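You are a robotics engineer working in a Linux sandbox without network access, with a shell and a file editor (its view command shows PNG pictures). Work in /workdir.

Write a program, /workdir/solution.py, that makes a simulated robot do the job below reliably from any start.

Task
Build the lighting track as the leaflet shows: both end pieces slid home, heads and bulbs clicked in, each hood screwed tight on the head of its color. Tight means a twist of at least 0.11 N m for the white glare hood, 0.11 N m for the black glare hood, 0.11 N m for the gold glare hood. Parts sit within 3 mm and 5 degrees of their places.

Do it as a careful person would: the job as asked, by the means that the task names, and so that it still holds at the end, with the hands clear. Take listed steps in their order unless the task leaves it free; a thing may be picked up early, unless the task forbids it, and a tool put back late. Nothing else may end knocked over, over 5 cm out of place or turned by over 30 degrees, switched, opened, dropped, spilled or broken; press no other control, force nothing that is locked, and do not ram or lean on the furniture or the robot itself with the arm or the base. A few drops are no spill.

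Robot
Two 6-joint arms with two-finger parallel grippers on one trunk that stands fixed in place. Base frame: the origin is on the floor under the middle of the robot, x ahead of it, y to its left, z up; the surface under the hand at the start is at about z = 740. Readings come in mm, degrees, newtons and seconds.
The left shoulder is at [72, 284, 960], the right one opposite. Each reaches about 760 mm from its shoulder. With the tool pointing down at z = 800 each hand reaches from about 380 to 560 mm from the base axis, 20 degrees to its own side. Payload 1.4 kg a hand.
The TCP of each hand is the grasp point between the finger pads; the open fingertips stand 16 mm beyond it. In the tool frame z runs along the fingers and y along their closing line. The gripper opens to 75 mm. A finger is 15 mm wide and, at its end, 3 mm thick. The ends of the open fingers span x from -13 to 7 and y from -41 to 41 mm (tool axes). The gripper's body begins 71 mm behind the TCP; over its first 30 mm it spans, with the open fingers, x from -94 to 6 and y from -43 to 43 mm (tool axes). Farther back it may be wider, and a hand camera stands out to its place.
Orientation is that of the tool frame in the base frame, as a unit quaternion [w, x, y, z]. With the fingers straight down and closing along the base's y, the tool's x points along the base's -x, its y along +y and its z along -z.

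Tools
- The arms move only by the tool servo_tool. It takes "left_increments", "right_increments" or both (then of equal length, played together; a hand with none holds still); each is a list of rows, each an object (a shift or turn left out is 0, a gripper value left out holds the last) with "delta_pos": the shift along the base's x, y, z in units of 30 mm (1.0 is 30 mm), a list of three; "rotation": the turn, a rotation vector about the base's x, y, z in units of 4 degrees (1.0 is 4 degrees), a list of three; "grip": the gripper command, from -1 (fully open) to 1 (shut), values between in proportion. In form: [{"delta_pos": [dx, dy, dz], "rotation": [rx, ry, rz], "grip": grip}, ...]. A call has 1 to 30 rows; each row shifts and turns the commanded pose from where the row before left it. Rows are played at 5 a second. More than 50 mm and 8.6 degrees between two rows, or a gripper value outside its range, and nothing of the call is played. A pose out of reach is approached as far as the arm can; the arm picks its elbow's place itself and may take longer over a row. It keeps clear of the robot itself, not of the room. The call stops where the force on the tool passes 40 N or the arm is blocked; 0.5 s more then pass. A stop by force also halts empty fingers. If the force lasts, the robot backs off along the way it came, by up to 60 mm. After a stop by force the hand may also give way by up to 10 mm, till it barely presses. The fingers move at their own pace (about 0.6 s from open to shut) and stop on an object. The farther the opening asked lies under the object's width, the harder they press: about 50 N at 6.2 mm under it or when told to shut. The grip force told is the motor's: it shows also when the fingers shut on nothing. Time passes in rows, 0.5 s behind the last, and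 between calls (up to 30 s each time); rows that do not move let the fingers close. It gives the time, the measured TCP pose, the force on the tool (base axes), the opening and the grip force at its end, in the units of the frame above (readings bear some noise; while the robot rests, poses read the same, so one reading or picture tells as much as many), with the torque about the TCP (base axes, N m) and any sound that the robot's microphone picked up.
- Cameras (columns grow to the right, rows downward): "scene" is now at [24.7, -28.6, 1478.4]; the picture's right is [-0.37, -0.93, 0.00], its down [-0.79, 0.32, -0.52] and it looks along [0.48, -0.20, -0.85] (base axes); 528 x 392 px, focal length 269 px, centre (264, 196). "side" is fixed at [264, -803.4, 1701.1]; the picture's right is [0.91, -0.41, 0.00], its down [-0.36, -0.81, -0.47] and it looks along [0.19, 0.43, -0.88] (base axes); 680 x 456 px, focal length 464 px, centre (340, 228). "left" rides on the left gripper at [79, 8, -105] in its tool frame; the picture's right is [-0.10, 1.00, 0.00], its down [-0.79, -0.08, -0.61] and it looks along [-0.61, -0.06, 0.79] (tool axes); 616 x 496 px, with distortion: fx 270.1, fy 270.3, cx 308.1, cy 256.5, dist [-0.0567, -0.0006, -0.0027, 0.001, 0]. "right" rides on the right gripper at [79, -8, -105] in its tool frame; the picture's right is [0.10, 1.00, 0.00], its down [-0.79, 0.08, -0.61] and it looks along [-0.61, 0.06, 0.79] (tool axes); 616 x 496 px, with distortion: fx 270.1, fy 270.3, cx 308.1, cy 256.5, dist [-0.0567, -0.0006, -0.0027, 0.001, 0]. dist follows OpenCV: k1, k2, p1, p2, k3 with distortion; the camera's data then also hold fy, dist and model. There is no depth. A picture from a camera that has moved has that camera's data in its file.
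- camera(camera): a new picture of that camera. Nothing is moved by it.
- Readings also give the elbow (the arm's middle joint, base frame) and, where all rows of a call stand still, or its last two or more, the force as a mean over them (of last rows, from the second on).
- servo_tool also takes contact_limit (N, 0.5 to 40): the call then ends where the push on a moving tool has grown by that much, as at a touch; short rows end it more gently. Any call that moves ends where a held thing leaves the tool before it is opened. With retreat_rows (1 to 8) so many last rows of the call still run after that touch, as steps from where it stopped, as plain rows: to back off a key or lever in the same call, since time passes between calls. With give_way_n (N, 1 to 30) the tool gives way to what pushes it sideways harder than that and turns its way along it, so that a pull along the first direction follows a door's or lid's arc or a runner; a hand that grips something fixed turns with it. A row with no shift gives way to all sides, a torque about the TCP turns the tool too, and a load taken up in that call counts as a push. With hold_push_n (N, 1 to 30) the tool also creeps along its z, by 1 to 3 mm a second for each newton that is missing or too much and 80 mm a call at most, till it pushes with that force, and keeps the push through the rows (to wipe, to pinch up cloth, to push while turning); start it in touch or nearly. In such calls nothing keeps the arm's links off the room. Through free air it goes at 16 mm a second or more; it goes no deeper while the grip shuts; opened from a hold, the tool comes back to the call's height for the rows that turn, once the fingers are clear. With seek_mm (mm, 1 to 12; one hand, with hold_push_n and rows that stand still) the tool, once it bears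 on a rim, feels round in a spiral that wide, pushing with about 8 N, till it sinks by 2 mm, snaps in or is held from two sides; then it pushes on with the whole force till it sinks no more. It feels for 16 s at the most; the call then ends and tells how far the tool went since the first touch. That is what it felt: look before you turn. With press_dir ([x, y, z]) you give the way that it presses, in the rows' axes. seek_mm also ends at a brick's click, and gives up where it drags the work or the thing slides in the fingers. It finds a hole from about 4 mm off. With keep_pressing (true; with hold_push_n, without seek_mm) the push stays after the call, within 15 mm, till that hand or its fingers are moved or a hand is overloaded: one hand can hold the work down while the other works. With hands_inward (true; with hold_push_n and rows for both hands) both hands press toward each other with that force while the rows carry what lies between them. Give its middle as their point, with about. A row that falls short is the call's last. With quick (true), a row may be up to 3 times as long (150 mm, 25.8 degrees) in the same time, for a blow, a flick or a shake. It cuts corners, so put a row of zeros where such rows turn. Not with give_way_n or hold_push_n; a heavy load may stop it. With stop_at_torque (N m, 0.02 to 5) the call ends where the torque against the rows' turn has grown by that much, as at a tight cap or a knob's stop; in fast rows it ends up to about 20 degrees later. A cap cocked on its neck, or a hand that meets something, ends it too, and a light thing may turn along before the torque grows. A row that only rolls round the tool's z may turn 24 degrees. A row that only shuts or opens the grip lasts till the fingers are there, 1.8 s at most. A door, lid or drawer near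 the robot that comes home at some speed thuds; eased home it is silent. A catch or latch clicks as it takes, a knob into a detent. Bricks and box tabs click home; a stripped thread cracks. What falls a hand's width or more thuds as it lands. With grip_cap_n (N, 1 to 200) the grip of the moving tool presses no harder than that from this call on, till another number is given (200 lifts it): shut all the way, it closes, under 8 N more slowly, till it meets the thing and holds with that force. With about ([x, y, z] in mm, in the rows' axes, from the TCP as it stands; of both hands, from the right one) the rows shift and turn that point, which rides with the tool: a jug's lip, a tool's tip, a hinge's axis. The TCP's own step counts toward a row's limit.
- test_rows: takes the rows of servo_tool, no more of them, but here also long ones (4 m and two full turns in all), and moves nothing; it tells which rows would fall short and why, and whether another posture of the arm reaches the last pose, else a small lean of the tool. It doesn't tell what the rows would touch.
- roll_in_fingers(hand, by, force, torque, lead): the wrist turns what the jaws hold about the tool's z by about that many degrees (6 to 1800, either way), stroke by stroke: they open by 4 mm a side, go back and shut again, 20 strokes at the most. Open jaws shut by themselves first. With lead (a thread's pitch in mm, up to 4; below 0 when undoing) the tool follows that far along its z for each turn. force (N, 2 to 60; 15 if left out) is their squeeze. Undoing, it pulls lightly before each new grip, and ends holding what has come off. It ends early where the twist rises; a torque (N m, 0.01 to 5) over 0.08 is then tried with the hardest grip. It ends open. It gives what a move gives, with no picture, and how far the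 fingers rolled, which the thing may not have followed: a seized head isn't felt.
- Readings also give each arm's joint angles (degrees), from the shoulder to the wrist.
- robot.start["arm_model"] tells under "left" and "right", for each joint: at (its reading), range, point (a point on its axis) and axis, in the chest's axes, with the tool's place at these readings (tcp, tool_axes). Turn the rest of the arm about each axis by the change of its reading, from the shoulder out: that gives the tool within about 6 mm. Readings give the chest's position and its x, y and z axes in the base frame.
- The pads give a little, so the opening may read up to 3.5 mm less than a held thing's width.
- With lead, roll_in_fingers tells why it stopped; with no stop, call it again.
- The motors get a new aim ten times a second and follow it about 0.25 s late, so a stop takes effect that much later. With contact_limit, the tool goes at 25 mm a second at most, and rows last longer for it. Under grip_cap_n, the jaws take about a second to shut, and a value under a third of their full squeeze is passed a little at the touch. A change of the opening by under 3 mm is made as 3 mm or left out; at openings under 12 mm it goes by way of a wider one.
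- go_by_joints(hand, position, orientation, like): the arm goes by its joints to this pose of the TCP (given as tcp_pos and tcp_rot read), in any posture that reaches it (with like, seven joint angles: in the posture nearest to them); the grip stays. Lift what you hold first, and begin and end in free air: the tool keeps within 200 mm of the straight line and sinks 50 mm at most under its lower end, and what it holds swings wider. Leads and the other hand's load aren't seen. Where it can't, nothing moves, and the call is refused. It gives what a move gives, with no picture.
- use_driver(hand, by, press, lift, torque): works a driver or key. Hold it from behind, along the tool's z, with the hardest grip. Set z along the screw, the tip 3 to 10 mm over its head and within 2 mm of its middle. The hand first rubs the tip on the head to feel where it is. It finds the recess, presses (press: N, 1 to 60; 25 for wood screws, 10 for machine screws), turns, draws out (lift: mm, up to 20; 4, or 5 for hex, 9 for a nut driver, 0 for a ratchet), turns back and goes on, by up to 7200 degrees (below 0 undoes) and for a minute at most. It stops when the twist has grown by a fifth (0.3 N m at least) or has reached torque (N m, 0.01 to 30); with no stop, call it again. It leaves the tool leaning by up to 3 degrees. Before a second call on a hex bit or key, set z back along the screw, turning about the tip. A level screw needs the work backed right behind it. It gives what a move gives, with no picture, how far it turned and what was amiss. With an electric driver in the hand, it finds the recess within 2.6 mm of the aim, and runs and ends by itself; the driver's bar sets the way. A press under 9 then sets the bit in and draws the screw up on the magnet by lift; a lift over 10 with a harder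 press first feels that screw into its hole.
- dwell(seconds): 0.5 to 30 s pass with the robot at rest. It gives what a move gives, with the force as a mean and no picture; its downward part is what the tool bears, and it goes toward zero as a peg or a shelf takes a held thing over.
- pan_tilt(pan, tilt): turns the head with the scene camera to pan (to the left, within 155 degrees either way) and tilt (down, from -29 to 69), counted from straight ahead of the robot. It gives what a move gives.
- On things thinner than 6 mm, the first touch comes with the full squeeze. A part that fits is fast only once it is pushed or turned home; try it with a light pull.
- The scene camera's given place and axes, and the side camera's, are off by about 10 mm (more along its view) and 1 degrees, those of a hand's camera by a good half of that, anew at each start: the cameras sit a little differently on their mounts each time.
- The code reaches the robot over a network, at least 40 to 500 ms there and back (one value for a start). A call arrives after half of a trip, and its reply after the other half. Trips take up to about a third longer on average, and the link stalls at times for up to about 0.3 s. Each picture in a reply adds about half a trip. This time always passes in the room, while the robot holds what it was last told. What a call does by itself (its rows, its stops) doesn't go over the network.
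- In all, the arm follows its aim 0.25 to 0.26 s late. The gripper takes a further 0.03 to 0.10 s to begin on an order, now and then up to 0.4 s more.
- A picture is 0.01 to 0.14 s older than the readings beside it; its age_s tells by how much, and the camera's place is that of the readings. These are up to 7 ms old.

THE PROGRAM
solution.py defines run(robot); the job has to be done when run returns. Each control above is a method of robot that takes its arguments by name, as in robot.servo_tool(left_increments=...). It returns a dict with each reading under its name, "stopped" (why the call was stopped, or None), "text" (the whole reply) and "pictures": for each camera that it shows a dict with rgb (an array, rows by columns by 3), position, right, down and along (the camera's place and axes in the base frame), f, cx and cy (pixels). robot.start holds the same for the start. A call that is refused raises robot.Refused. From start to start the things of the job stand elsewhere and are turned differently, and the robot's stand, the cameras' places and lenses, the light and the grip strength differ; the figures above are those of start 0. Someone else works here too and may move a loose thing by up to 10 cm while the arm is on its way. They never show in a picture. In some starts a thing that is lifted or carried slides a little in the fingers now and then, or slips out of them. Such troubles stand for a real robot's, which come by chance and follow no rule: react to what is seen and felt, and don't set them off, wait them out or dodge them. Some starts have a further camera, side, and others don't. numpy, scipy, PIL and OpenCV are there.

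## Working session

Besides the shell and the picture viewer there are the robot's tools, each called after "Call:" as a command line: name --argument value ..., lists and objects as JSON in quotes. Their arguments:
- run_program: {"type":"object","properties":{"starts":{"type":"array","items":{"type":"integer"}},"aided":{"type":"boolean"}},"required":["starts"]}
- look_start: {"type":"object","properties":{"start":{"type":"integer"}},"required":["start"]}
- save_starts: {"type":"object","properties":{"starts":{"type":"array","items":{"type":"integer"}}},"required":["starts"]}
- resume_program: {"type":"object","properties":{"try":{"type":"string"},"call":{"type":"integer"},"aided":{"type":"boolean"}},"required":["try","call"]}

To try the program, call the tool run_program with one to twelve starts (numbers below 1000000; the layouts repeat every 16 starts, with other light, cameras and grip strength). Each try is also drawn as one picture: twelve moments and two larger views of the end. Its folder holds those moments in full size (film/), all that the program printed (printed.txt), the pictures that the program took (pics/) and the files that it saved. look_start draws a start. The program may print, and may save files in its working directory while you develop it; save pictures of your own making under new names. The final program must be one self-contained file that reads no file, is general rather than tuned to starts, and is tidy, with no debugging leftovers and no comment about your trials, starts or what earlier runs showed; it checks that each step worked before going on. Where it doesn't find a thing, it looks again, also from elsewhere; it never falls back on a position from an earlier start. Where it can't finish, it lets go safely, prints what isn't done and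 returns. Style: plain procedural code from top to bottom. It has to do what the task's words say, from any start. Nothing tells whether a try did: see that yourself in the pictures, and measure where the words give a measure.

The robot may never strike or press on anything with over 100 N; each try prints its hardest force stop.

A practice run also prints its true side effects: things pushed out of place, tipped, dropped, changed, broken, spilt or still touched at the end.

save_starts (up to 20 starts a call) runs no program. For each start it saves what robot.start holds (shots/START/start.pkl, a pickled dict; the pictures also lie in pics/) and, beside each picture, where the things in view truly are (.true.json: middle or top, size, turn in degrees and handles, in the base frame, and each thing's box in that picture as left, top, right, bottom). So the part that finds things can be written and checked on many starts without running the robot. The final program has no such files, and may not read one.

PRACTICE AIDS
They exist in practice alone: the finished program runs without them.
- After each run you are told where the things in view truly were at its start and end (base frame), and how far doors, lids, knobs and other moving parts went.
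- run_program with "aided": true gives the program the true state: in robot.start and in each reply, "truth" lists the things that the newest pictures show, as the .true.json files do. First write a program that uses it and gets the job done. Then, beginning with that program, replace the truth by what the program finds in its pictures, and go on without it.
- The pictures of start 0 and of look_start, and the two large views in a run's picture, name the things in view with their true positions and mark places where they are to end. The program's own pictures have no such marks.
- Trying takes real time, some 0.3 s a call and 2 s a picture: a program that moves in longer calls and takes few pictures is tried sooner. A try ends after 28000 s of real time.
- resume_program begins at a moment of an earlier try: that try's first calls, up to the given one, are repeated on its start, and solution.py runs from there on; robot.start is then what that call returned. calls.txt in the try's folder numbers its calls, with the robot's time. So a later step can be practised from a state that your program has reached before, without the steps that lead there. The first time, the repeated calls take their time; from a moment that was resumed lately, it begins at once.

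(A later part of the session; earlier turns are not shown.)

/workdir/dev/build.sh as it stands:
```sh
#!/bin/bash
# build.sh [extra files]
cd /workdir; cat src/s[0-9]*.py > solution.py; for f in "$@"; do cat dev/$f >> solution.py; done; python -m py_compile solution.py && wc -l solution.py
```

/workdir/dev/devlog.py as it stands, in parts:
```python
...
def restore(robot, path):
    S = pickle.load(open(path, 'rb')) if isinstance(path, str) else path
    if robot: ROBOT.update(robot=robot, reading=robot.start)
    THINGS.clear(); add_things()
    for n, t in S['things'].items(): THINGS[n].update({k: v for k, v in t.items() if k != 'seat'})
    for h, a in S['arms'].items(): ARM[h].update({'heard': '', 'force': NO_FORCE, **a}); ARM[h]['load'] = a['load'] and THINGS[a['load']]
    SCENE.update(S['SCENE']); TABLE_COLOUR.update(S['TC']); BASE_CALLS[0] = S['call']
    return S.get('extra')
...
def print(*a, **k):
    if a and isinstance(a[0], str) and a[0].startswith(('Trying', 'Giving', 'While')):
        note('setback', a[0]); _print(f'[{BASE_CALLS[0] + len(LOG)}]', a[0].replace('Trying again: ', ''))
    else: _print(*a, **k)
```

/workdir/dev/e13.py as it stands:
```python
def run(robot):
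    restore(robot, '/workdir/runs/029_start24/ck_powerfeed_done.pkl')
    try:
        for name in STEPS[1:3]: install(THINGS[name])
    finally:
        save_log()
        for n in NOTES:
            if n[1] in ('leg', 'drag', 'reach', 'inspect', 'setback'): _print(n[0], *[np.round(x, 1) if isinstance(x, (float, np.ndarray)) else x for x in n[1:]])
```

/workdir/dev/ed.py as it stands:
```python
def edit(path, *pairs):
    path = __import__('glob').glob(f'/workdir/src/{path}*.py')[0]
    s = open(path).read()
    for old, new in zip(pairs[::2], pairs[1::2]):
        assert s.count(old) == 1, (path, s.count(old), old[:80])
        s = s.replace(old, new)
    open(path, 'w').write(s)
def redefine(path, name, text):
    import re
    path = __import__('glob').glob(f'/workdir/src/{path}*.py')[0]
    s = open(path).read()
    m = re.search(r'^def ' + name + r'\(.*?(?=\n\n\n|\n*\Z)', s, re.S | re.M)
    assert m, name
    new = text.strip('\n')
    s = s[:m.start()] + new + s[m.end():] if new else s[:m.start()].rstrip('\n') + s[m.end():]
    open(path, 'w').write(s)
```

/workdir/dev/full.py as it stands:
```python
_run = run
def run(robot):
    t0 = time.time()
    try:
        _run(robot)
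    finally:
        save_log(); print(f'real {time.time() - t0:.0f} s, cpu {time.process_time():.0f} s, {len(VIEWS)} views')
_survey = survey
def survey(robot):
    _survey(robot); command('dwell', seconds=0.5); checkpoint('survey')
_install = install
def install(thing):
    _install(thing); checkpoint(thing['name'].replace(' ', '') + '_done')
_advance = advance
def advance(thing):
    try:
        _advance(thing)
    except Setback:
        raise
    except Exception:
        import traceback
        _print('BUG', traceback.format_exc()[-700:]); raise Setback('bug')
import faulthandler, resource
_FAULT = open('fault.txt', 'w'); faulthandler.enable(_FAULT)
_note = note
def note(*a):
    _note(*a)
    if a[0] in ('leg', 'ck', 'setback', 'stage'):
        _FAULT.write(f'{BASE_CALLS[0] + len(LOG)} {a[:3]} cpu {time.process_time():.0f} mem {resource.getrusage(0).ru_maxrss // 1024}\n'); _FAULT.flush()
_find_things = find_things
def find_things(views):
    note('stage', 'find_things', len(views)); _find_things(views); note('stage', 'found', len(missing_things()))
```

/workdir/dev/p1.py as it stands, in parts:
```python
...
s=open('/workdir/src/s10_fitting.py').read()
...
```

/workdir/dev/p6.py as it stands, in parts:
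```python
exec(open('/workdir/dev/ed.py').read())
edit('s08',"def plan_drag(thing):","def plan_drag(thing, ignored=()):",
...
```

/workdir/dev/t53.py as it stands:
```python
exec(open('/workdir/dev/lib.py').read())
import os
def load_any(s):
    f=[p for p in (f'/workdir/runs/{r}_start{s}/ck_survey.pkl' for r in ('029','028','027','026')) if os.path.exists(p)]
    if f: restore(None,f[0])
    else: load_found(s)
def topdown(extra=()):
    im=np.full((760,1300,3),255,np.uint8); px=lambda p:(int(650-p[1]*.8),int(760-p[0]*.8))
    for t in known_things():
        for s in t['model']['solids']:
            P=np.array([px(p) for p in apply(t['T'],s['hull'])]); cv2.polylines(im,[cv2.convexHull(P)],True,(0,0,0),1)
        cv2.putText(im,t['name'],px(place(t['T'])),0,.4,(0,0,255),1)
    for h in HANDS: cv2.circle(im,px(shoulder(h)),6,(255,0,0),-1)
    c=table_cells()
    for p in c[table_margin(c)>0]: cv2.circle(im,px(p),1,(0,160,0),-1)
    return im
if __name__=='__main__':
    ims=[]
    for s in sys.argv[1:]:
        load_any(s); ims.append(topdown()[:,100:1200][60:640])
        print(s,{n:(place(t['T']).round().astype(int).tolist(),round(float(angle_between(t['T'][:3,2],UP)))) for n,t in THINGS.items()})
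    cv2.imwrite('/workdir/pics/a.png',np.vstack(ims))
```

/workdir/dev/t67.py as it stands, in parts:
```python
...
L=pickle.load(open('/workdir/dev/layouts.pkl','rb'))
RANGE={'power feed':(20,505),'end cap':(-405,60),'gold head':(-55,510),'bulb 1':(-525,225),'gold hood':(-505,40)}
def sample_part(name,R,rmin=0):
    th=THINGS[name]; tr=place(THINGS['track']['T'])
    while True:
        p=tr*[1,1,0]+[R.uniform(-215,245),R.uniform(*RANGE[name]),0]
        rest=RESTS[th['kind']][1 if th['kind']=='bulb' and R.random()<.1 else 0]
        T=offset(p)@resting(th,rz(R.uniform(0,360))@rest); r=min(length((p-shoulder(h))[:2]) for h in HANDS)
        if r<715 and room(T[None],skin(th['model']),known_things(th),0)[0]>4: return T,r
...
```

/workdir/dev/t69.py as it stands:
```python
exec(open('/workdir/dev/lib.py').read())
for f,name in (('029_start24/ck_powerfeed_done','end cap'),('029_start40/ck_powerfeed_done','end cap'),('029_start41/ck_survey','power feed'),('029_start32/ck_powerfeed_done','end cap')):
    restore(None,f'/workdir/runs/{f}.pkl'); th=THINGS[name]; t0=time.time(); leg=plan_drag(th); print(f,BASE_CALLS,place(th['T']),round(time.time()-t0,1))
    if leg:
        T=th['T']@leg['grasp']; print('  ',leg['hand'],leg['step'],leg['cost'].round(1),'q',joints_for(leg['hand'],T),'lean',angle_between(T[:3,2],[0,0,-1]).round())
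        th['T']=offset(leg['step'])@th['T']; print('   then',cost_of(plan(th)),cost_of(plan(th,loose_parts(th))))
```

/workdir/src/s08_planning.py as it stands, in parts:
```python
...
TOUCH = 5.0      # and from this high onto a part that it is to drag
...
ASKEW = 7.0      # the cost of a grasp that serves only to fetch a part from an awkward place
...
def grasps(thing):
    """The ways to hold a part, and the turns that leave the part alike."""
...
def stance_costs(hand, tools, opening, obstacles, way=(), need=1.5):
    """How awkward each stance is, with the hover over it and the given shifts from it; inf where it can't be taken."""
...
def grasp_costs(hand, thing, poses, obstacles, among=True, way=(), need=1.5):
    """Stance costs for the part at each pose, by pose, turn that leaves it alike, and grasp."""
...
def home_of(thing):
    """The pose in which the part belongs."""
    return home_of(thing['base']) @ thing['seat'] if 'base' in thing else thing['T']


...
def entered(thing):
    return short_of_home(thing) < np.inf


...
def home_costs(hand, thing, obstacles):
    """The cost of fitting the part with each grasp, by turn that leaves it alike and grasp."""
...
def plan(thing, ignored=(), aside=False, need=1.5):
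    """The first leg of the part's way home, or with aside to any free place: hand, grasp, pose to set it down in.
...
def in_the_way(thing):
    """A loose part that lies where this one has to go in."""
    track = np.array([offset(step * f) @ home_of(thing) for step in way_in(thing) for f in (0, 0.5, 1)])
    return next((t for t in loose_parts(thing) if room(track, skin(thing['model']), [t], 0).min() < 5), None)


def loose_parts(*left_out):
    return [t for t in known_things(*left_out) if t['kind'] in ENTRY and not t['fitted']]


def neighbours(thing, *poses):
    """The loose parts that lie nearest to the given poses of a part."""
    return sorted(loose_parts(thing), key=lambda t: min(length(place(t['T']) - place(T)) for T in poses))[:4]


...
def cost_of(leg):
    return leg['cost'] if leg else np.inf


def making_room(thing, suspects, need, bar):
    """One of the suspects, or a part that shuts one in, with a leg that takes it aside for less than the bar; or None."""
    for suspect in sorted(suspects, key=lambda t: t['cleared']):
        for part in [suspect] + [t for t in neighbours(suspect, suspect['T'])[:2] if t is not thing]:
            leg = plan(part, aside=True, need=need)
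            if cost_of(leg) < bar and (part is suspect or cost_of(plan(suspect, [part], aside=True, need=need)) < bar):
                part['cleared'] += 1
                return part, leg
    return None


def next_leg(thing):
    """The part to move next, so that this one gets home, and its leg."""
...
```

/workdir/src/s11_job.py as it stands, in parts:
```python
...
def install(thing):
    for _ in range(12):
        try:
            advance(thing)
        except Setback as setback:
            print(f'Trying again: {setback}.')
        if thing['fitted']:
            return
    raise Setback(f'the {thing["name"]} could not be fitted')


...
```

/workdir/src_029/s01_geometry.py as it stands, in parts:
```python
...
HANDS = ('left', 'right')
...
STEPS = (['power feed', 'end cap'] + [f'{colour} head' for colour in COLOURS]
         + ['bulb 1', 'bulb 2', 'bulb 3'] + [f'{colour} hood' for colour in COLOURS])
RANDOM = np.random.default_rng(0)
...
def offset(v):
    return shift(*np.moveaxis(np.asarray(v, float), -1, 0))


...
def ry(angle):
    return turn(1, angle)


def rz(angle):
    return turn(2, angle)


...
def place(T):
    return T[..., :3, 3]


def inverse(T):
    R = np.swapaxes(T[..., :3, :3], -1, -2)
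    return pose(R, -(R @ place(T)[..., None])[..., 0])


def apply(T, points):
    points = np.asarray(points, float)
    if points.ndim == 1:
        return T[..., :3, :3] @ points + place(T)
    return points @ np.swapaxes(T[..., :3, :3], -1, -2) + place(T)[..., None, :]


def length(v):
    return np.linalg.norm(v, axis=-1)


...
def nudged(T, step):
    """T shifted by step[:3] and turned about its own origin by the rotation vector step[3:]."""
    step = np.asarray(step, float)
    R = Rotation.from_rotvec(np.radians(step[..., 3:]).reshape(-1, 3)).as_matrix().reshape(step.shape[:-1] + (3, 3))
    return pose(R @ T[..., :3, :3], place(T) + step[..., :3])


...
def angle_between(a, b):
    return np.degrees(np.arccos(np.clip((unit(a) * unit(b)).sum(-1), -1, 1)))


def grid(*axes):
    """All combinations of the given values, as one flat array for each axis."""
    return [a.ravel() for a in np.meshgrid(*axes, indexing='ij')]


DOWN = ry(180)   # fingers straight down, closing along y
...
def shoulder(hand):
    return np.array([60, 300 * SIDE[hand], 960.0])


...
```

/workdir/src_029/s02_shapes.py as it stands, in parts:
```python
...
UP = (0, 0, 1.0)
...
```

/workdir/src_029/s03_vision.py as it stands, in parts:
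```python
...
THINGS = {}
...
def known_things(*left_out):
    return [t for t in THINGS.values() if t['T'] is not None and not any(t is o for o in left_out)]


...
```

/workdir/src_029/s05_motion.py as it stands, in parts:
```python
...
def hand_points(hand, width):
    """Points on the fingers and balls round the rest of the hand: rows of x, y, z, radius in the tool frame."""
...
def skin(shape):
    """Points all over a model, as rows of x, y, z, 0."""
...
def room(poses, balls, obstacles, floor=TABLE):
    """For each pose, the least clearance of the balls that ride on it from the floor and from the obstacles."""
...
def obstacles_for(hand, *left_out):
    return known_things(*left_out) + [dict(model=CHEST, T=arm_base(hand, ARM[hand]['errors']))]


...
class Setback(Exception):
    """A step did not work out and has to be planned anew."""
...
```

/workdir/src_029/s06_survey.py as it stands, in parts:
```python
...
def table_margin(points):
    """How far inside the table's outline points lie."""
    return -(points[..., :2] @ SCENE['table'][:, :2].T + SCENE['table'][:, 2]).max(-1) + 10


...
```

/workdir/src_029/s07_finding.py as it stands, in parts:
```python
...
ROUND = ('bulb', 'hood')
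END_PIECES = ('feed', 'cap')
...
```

```bash
cd /workdir
sed -i "s/029_start24\/ck_powerfeed_done/029_start37\/ck_blackhead_done/; s/STEPS\[1:3\]/STEPS[4:5]/; s/'leg', 'drag'/'leg', 'hold', 'drag'/" dev/e13.py; dev/build.sh devlog.py full.py e13.py
```

```text
2431 solution.py
```

Call:
resume_program --try "029_start37" --call 220 --aided true

```text
start 37: the program ran to its end; ended at 587 s after 51 calls; force stops 0; side effects: none; picture: runs/031_start37/film.png
truly, at the start (base frame, mm): power feed middle [364.0, 546.0, 753.0], turned 119.0 degrees; end cap middle [362.0, -202.0, 753.0], turned -61.0 degrees; white track head middle [334.0, 260.0, 768.0], turned 98.0 degrees; black track head middle [385.0, 404.0, 778.0], turned 180.0 degrees; gold track head middle [641.0, 474.0, 766.0], turned -6.0 degrees; spot bulb middle [517.0, 228.0, 765.0], turned 152.0 degrees; spot bulb middle [612.0, 196.0, 765.0], turned -147.0 degrees; spot bulb middle [292.0, -285.0, 765.0], turned 59.0 degrees; white glare hood middle [490.0, -291.0, 763.0], turned 36.0 degrees; black glare hood middle [625.0, -159.0, 763.0], turned 124.0 degrees; gold glare hood middle [267.0, 120.0, 763.0], turned -51.0 degrees; head block middle [574.0, 453.0, 751.0], turned -89.0 degrees
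truly, at the end (base frame, mm): power feed middle [411.0, 380.0, 765.0], turned -90.0 degrees; end cap middle [412.0, -24.0, 765.0], turned -89.0 degrees; white track head middle [411.0, 280.0, 806.0], turned 90.0 degrees; black track head middle [411.0, 170.0, 806.0], turned 90.0 degrees; gold track head middle [411.0, 61.0, 806.0], turned 90.0 degrees; spot bulb middle [517.0, 228.0, 765.0], turned 152.0 degrees; spot bulb middle [612.0, 196.0, 765.0], turned -147.0 degrees; spot bulb middle [292.0, -285.0, 765.0], turned 59.0 degrees; white glare hood middle [490.0, -291.0, 763.0], turned 36.0 degrees; black glare hood middle [625.0, -159.0, 763.0], turned 124.0 degrees; gold glare hood middle [267.0, 120.0, 763.0], turned -51.0 degrees; bulb block middle [508.0, 35.0, 751.0], turned -90.0 degrees; leaflet middle [798.0, 157.0, 873.0], turned -94.0 degrees
220 leg gold head left 22.0 True 48 47.2
223 inspect gold head 0.7 0.8 [-1.5  0.2  0.   0.  -0.   0.7]
225 inspect gold head 0.7 0.7 [ 1.  -0.3  1.3  0.  -0.   0.1]
227 reach [ 0.9  0.9 -0.4  0.2 -0.3  0.1]
230 hold 0.8
237 inspect gold head 0.7 0.8 [-0.5  1.5  1.4 -0.   0.  -0.8]
237 leg gold head left 1.4 False 75.0 39.0
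240 inspect gold head 0.8 0.9 [ 2.4 -2.3 -0.1  0.   0.   0.2]
242 inspect gold head 0.8 0.9 [-1.1  1.4  0.3  0.   0.   0.2]
243 reach [-0.8  0.7 -0.1  0.  -0.  -0.1]
246 hold 0.9
249 hold 0.8
254 hold 0.8
256 hold 0.9
```

```bash
cd /workdir; export OMP_NUM_THREADS=1; free -m; cat /sys/fs/cgroup/memory.max /sys/fs/cgroup/memory.events 2>/dev/null; nproc; cat > dev/t70.py <<'E'
# whole-order plan on random layouts: t70 first last
exec(open('/workdir/dev/t67.py').read().split("if __name__")[0])
MODELS={}; _mm=make_model
def make_model(kind,colour='white'):
    if (kind,colour) not in MODELS: MODELS[kind,colour]=_mm(kind,colour)
    return MODELS[kind,colour]
KIND={'feed':'power feed','cap':'end cap','head':'gold head','bulb':'bulb 1','hood':'gold hood'}
def layout(k):
    restore(None,L[k%16]); R=np.random.default_rng(1000+k)
    for t in loose_parts(): t['T']=None
    for n in STEPS: RANGE[n]=RANGE[KIND[THINGS[n]['kind']]]
    for n in R.permutation(STEPS): THINGS[n]['T'],_=sample_part(str(n),R)
def whole(k,until=None):
    layout(k); out=[]; t0=time.time(); fail=False
    for n in STEPS:
        th=THINGS[n]; txt=''
        if n==until: return
        for i in range(13):
            try:
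                if i==12: raise Setback('loop')
                t,leg=next_leg(th)
            except Setback as e:
                fail=True
                txt+=' FAIL %s %s(take %s, fit %s)'%(n,'loop' if i==12 else '',[round(float(grasp_costs(h,th,th['T'][None],obstacles_for(h,th)).min()),1) for h in HANDS],[round(float(home_costs(h,th,obstacles_for(h,th)).min()),1) for h in HANDS]); break
            txt+=f" {'' if t is th else '['+t['name']+']'}{'drag' if 'step' in leg else leg['hand'][0]}{leg['cost']:.0f}"
            if 'step' in leg: t['T']=offset(leg['step'])@t['T']; continue
            if leg['rest'] is None: break
            t['T']=leg['rest']; t['lain']=t['lain']+[leg['rest']]
        th.update(T=home_of(th),fitted=True); out.append(txt)
    print(k,'BAD' if fail else 'ok',round(time.time()-t0),'s |',' |'.join(out),flush=True)
if __name__=='__main__':
    for k in (eval(sys.argv[1])): whole(k)
E
(python dev/t70.py 'range(0,400,2)' > dev/mc_a.txt 2>&1 &) ; (python dev/t70.py 'range(1,400,2)' > dev/mc_b.txt 2>&1 &); sleep 420; cat dev/mc_a.txt dev/mc_b.txt | cut -c1-260
```

```text
               total        used        free      shared  buff/cache   available
Mem:            3984         359        3611          13         246        3624
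Swap:              0           0           0
1
0 ok 25 s |  [white head]r5 r1 | r12 r1 | r3 | r6 r1 | r10 r1 | r3 | r0 | r0 | r0 | r2 | r1
2 ok 26 s |  l1 | r9 r1 | l6 l1 | l5 | l11 l2 | l0 | r0 | r0 | r1 | r0 | r0
4 ok 11 s |  l3 | r2 | r3 | l1 | l6 | r0 | r1 | r1 | r0 | r0 | r0
6 ok 37 s |  drag3 l16 l1 | r11 r1 | l3 | r10 r1 | r3 | r2 | r1 | r0 | r2 | r0 | r0
8 BAD 16 s |  l1 | r3 | r3 | l6 l1 | l5 | r3 | r2 | FAIL bulb 3 (take [inf, inf], fit [1.0, 0.5]) | r5 | l2 | r2
10 ok 37 s |  l9 l1 | r2 | l14 l1 | l7 l1 | l22 l1 | l1 | l1 | l0 | l0 | l1 | l0
12 ok 29 s |  l2 | r9 l2 | l6 l1 | l7 l1 | l8 l1 | l1 | r1 | r0 | l0 | l1 | l0
14 ok 28 s |  drag-3 l2 | r4 | l3 | l6 l1 | l2 | l0 | r1 | l1 | l4 | l0 | r0
16 ok 29 s |  r1 | r14 r1 | l8 r1 | l6 r1 | r6 r1 | r0 | r0 | r1 | r0 | r1 | r0
18 ok 10 s |  l1 | r2 | l1 | l3 | l2 | r0 | r0 | r0 | r1 | r0 | r0
20 ok 20 s |  l1 | r2 | l1 | l7 l1 | l8 l3 | r0 | r1 | r1 | r1 | r1 | r0
22 ok 23 s |  l4 | r4 | l9 l1 | l1 | l9 l1 | l1 | r1 | r0 | l0 | r2 | r0
24 BAD 22 s |  l1 | r1 | l6 l1 | l6 l1 | FAIL gold head (take [inf, inf], fit [1.1, 0.3]) | r3 | l1 | r2 | r8 | l2 | r2
26 ok 18 s |  [bulb 3]l5 l3 | r3 | l1 | l3 | l4 | l1 | l0 | l0 | l0 | l1 | l1
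28 ok 22 s |  l3 | l1 | l8 l2 | l3 | l7 l1 | l0 | r1 | r2 | l2 | l0 | l0
30 ok 14 s |  r14 l1 | r2 | l3 | l2 | l2 | r3 | r1 | l0 | l1 | r2 | r0
32 ok 12 s |  r10 r1 | r1 | r1 | r3 | r3 | r2 | r0 | r1 | r0 | r2 | r0
34 ok 19 s |  [black head]l5 l6 | [bulb 2]r5 r14 r1 | l1 | l2 | l2 | l2 | r0 | r3 | r1 | r2 | r2
36 ok 12 s |  l4 | r2 | r5 | l6 l1 | l3 | r0 | r1 | r0 | r0 | r1 | r0
1 ok 24 s |  l1 | r2 | [gold head]r6 l7 l1 | r4 | l6 r1 | r2 | r0 | r0 | r2 | r0 | r0
3 ok 19 s |  l1 | r10 r1 | l1 | l9 l1 | l3 | l0 | l0 | l2 | r3 | r1 | r0
5 ok 23 s |  l1 | [white hood]r6 r5 | l2 | l7 l1 | l4 | l0 | l0 | r2 | r5 l0 | r3 | l0
7 ok 29 s |  l1 | l9 l1 | l3 | l16 l1 | l10 l1 | l2 | l1 | l0 | l0 | r5 | r2
9 BAD 17 s |  l1 | l2 | FAIL white head (take [inf, inf], fit [0.3, inf]) | l7 l1 | l3 | l1 | l0 | l1 | l1 | l1 | l0
11 ok 42 s |  drag10 l20 l1 | r1 | l6 l1 | l16 l1 | l6 l1 | l0 | r3 | r1 | r5 l0 | r6 | r2
13 ok 37 s |  drag5 l22 l1 | r2 | l2 | l6 l1 | l1 | l0 | l0 | r3 | r3 | l0 | r0
15 ok 28 s |  l1 | r16 l1 | l4 | l1 | l15 l1 | l2 | l3 | l0 | l0 | r8 l0 | l1
17 ok 17 s |  l18 l1 | r2 | l6 l1 | l1 | r5 | r1 | r0 | r4 | r13 l2 | r0 | r2
19 ok 23 s |  l2 | r2 | l6 l1 | l10 l1 | l6 l1 | l1 | l0 | r0 | r3 | r1 | l1
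21 ok 12 s |  l1 | l2 | l2 | l5 | l7 l1 | l2 | r2 | r1 | l4 | r3 | r1
23 ok 24 s |  l1 | r11 l1 | l7 l1 | l1 | l3 | l0 | l1 | l0 | l0 | l1 | l0
25 ok 22 s |  l8 l1 | l3 | l6 l1 | l8 l1 | l2 | l0 | l2 | l3 | l0 | l1 | l0
27 ok 36 s |  l1 | drag9 l15 r1 | l4 | l2 | l10 l1 | l0 | l0 | l3 | l0 | r3 | r2
29 ok 45 s |  l4 | r14 r1 | l3 | l7 l1 | r10 r1 | l0 | r1 | r0 | l1 | l1 | r0
31 ok 20 s |  l4 | r5 | l3 | l6 l1 | l7 l1 | l2 | r7 l0 | l2 | l0 | l0 | l0
```

```bash
cd /workdir; pgrep -af t70; wc -l dev/mc_a.txt dev/mc_b.txt; grep -h BAD dev/mc_a.txt dev/mc_b.txt | cut -c1-260; nproc; free -m | head -2
```

```text
  33 dev/mc_a.txt
  28 dev/mc_b.txt
  61 total
8 BAD 16 s |  l1 | r3 | r3 | l6 l1 | l5 | r3 | r2 | FAIL bulb 3 (take [inf, inf], fit [1.0, 0.5]) | r5 | l2 | r2
24 BAD 22 s |  l1 | r1 | l6 l1 | l6 l1 | FAIL gold head (take [inf, inf], fit [1.1, 0.3]) | r3 | l1 | r2 | r8 | l2 | r2
9 BAD 17 s |  l1 | l2 | FAIL white head (take [inf, inf], fit [0.3, inf]) | l7 l1 | l3 | l1 | l0 | l1 | l1 | l1 | l0
2
               total        used        free      shared  buff/cache   available
Mem:            3984         533        3331          13         352        3450
```

```bash
cd /workdir; export OMP_NUM_THREADS=1; cat > dev/t71.py <<'E'
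# draws random layouts at the moment of a dead end: t71 "[(k,name),...]"
exec(open('/workdir/dev/t70.py').read().split("if __name__=='__main__':\n    for k")[0])
exec('def topdown'+open('/workdir/dev/t53.py').read().split("if __name__")[0].split('def topdown')[1])
ims=[]
for k,n in eval(sys.argv[1]):
    whole(k,n); th=THINGS[n]; tb=grasps(th); p=place(th['T'])
    print(k,n,p.round(),'tilt',angle_between(th['T'][:3,2],UP).round(),'yaw',np.degrees(np.arctan2(th['T'][1,0],th['T'][0,0])).round(),'r',[round(float(length((p-shoulder(h))[:2]))) for h in HANDS])
    best=lambda *out:round(float(min((grasp_costs(h,th,th['T'][None],obstacles_for(h,th,*out),need=-1.5)[0]+tb['costs']).min() for h in HANDS)),1)
    print('   without loose',best(*loose_parts()),'without blocks',best(THINGS['head block'],THINGS['bulb block']),'without fitted',best(*[t for t in known_things() if t['fitted']]),'without track',best(THINGS['track']),'without all',best(*known_things()))
    im=topdown(); c=(int(650-p[1]*.8),int(760-p[0]*.8)); cv2.circle(im,c,45,(255,0,255),2); x=int(np.clip(c[0]-250,0,800)); ims.append(im[80:760,x:x+500])
cv2.imwrite('/workdir/pics/a.png',np.hstack(ims))
E
python dev/t71.py "[(8,'bulb 3'),(24,'gold head'),(9,'white head')]"
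```

```text
8 bulb 3 [740. -90. 766.] tilt 0.0 yaw -73.0 r [784, 711]
   without loose inf without blocks 11.2 without fitted inf without track inf without all 4.4
24 gold head [729. 170. 766.] tilt 74.0 yaw -5.0 r [682, 817]
   without loose inf without blocks 4.9 without fitted 7.7 without track inf without all 4.9
9 white head [634. 707. 766.] tilt 74.0 yaw -138.0 r [703, 1159]
   without loose inf without blocks 12.6 without fitted inf without track inf without all 12.6
```

View /workdir/pics/a.png

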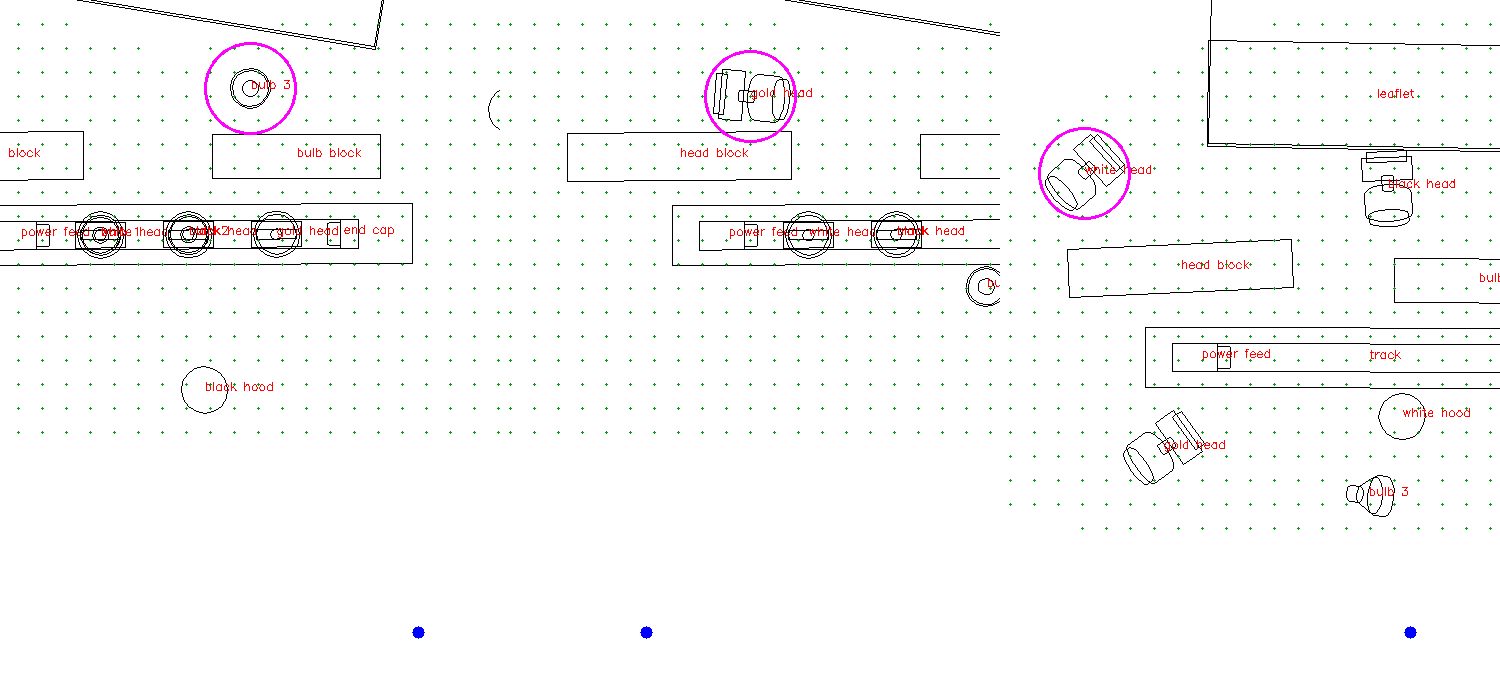

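```bash
cd /workdir; export OMP_NUM_THREADS=1; pkill -f dev/t70.py; grep -h BAD dev/mc_a.txt dev/mc_b.txt | cut -c1-200; cat dev/mc_?.txt | wc -l; cat > dev/p7.py <<'E'
exec(open('/workdir/dev/ed.py').read())
redefine('s08','plan_drag','''
def drag_steps(hand, thing, ignored):
    """Shifts along the table that are free for a part, those first that leave it easiest to take; with their costs."""
    bearing, far = grid(np.arange(0, 360, 15), (20, 35, 55, 80, 110))
    steps = apply(rz(bearing), [1, 0, 0]) * far[:, None]
    ways = offset(np.multiply.outer(np.linspace(0.2, 1, 8), steps)) @ thing['T']
    spare = room(ways.reshape(-1, 4, 4), skin(thing['model']), known_things(thing, *ignored), 0).reshape(8, -1).min(0)
    farther = length(place(ways[-1]) - shoulder(hand)) - length(place(thing['T']) - shoulder(hand))
    free = np.nonzero((spare > 5) & (table_margin(place(ways[-1])) > 50) & (farther < 5))[0]
    if not len(free):
        return []
    ends = np.concatenate([nudged(ways[-1, free], [0, 0, 0, 0, 0, yaw]) for yaw in (-10, 0, 10)])
    table = grasps(thing)
    taking = grasp_costs(hand, thing, ends, obstacles_for(hand, *loose_parts()), table['costs'] < ASKEW) + table['costs']
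    costs = np.minimum(taking.min((1, 2)), 20).reshape(3, -1).mean(0) + farther[free] / 10 + far[free] / 25
    return [(steps[free[i]], costs[i]) for i in np.argsort(costs)]


def drag_stances(hand, thing):
    """Many poses of the tool with its shut fingertips just over the flat top of an end piece, or of a lying head's adapter."""
    lean, swing, roll = RANDOM.uniform((10, -35, -120), (68, 35, 120), (3000, 3)).T
    outward = place(thing['T']) - shoulder(hand)
    tools = rz(np.degrees(np.arctan2(outward[1], outward[0])) + swing) @ ry(-lean) @ rz(roll) @ DOWN
    tips = apply(tools, np.stack(grid((-5, 6.6), (-2.6, 2.6), 16), -1))
    corners = apply(thing['T'], thing['model']['solids'][thing['kind'] == 'head']['hull'])
    top = corners[np.argsort(corners[:, 2])[4:]].mean(0)
    tools = offset(top + [0, 0, TOUCH] - tips[np.arange(len(tips)), tips[..., 2].argmin(1)]) @ tools
    return tools[room(tools, hand_points(hand, 0), [thing]) > TOUCH - 2]


def plan_drag(thing, ignored=()):
    """A leg that draws a part over the table to where it is easier to take, or None."""
    hand = min(HANDS, key=lambda h: length(place(thing['T']) - shoulder(h)))
    tools, legs = drag_stances(hand, thing), []
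    for step, cost in drag_steps(hand, thing, ignored)[:10] if len(tools) else []:
        way = [share * step - [0, 0, TOUCH] for share in (0, 0.5, 1)] + [step + [0, 0, 25]]
        costs = stance_costs(hand, tools, 0, obstacles_for(hand, thing, *ignored), way) + cost
        if costs.min() < np.inf:
            legs.append(dict(hand=hand, grasp=inverse(thing['T']) @ tools[costs.argmin()], opening=0, step=step, cost=costs.min()))
    return min(legs, key=cost_of, default=None)
''')
redefine('s08','shut_in','''
def hardship(part):
    """The cost of taking a loose part once the parts before it stand on the track."""
    earlier = [{**THINGS[name], 'T': home_of(THINGS[name])} for name in STEPS[:STEPS.index(part['name'])]]
    costs = [grasp_costs(hand, part, part['T'][None], obstacles_for(hand, *loose_parts()) + earlier) for hand in HANDS]
    return (np.array(costs) + grasps(part)['costs']).min()
''')
edit('s08',"def making_room(thing, suspects, need, bar):","def making_room(thing, suspects, need=1.5, bar=np.inf):")
redefine('s08','next_leg','''
def dragging(part):
    """The part with a leg that drags it, or a neighbour with a leg that makes room for that; or None."""
    if part['kind'] in ROUND:
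        return None
    part['cleared'] += 1
    leg = plan_drag(part)
    return (part, leg) if leg else making_room(part, [t for t in neighbours(part, part['T']) if plan_drag(part, [t])], bar=3 * ASKEW)


def fetching(thing):
    """A part with a leg that gets it out of an awkward place in good time, before heads stand in the way; or None."""
    for part in loose_parts(thing) if thing['kind'] == 'head' else []:
        if part['cleared'] < 4 and hardship(part) > ASKEW + 3:
            choice = making_room(thing, [part]) or dragging(part) or making_room(thing, [part], need=-1.5)
            if choice:
                return choice
    if thing['cleared'] < 4 and not entered(thing) and hardship(thing) > (ASKEW + 3 if thing['kind'] in END_PIECES else 3 * ASKEW):
        return dragging(thing)
    return None


def carrying(thing, need):
    """The part with the first leg of its way home, or a neighbour with a leg that makes room for that; or None."""
    blocker = in_the_way(thing)
    if blocker:
        return making_room(thing, [blocker], need)
    leg = plan(thing, need=need)
    if cost_of(leg) < 2 * ASKEW:
        return thing, leg
    near, bar = neighbours(thing, thing['T'], home_of(thing)), cost_of(leg) - 4
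    suspects = [t for t in near if (t['cleared'] < 2 or not leg) and cost_of(plan(thing, [t], need=need)) < bar]
    if not suspects and not leg and plan(thing, near, need=need):
        suspects = near
    return making_room(thing, suspects, need, bar) or leg and (thing, leg)


def next_leg(thing):
    """The part to move next, so that this one gets home, and its leg."""
    choice = fetching(thing) or carrying(thing, 1.5) or carrying(thing, -1.5)
    if not choice:
        raise Setback(f'no way to take the {thing["name"]} to its place')
    return choice
''')
edit('s11',"for _ in range(12):","for _ in range(16):")
E
python dev/p7.py; python dev/t70.py '[8,24,9,6,11,13,27]' | cut -c1-220; python dev/t69.py
```

```text
8 BAD 16 s |  l1 | r3 | r3 | l6 l1 | l5 | r3 | r2 | FAIL bulb 3 (take [inf, inf], fit [1.0, 0.5]) | r5 | l2 | r2
24 BAD 22 s |  l1 | r1 | l6 l1 | l6 l1 | FAIL gold head (take [inf, inf], fit [1.1, 0.3]) | r3 | l1 | r2 | r8 | l2 | r2
9 BAD 17 s |  l1 | l2 | FAIL white head (take [inf, inf], fit [0.3, inf]) | l7 l1 | l3 | l1 | l0 | l1 | l1 | l1 | l0
68
8 BAD 34 s |  l1 | r3 | r3 | l6 l1 | l5 | r3 | r2 | FAIL bulb 3 (take [inf, inf], fit [1.0, 0.5]) | r5 | l2 | r2
24 ok 40 s |  l1 | r1 | [gold head]drag11 l6 l1 | l6 l1 | l22 r1 | r3 | l1 | r2 | r8 | l2 | r2
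9 ok 25 s |  l1 | l2 | drag-1 l6 | l7 l1 | l3 | l1 | l0 | l1 | l1 | l1 | l0
6 ok 38 s |  drag3 l16 l1 | r11 r1 | l3 | r10 r1 | r3 | r2 | r1 | r0 | r2 | r0 | r0
11 ok 44 s |  drag10 l22 l1 | r1 | l6 l1 | l16 l1 | l6 l1 | l0 | r3 | r1 | r5 l0 | r6 | r2
13 ok 39 s |  drag5 l22 l1 | r2 | l2 | l6 l1 | l1 | l0 | l0 | r3 | r3 | l0 | r0
27 ok 40 s |  l1 | drag9 l15 r1 | l4 | l2 | l10 l1 | l0 | l0 | l3 | l0 | r3 | r2
029_start24/ck_powerfeed_done [98] [ 739.91 -126.38  753.  ] 3.2
   right [ -28.47 -106.25    0.  ] 7.1 q [ 17.69  78.14  42.41  10.37  78.76 -97.01] lean 50.0
   then inf 17.04410336264234
029_start40/ck_powerfeed_done [109] [ 745.27 -112.96  753.  ] 3.3
   right [ -28.47 -106.25    0.  ] 7.1 q [ 19.65  78.53  44.43   4.45  89.86 -90.41] lean 52.0
   then inf 17.191561253045812
029_start41/ck_survey [37] [484.56 781.55 753.  ] 6.5
   left [-77.27 -20.71   0.  ] 2.7 q [-52.22  71.25  45.41  30.46  92.27 103.37] lean 32.0
   then 16.453552294038197 16.390391554060244
029_start32/ck_powerfeed_done [130] [ 582.46 -688.    753.  ] 11.5
   right [-95.26  55.     0.  ] -4.2 q [-35.5   70.78  45.1   35.26  93.38 101.15] lean 30.0
   then 8.350191469737457 8.350191469737457
```

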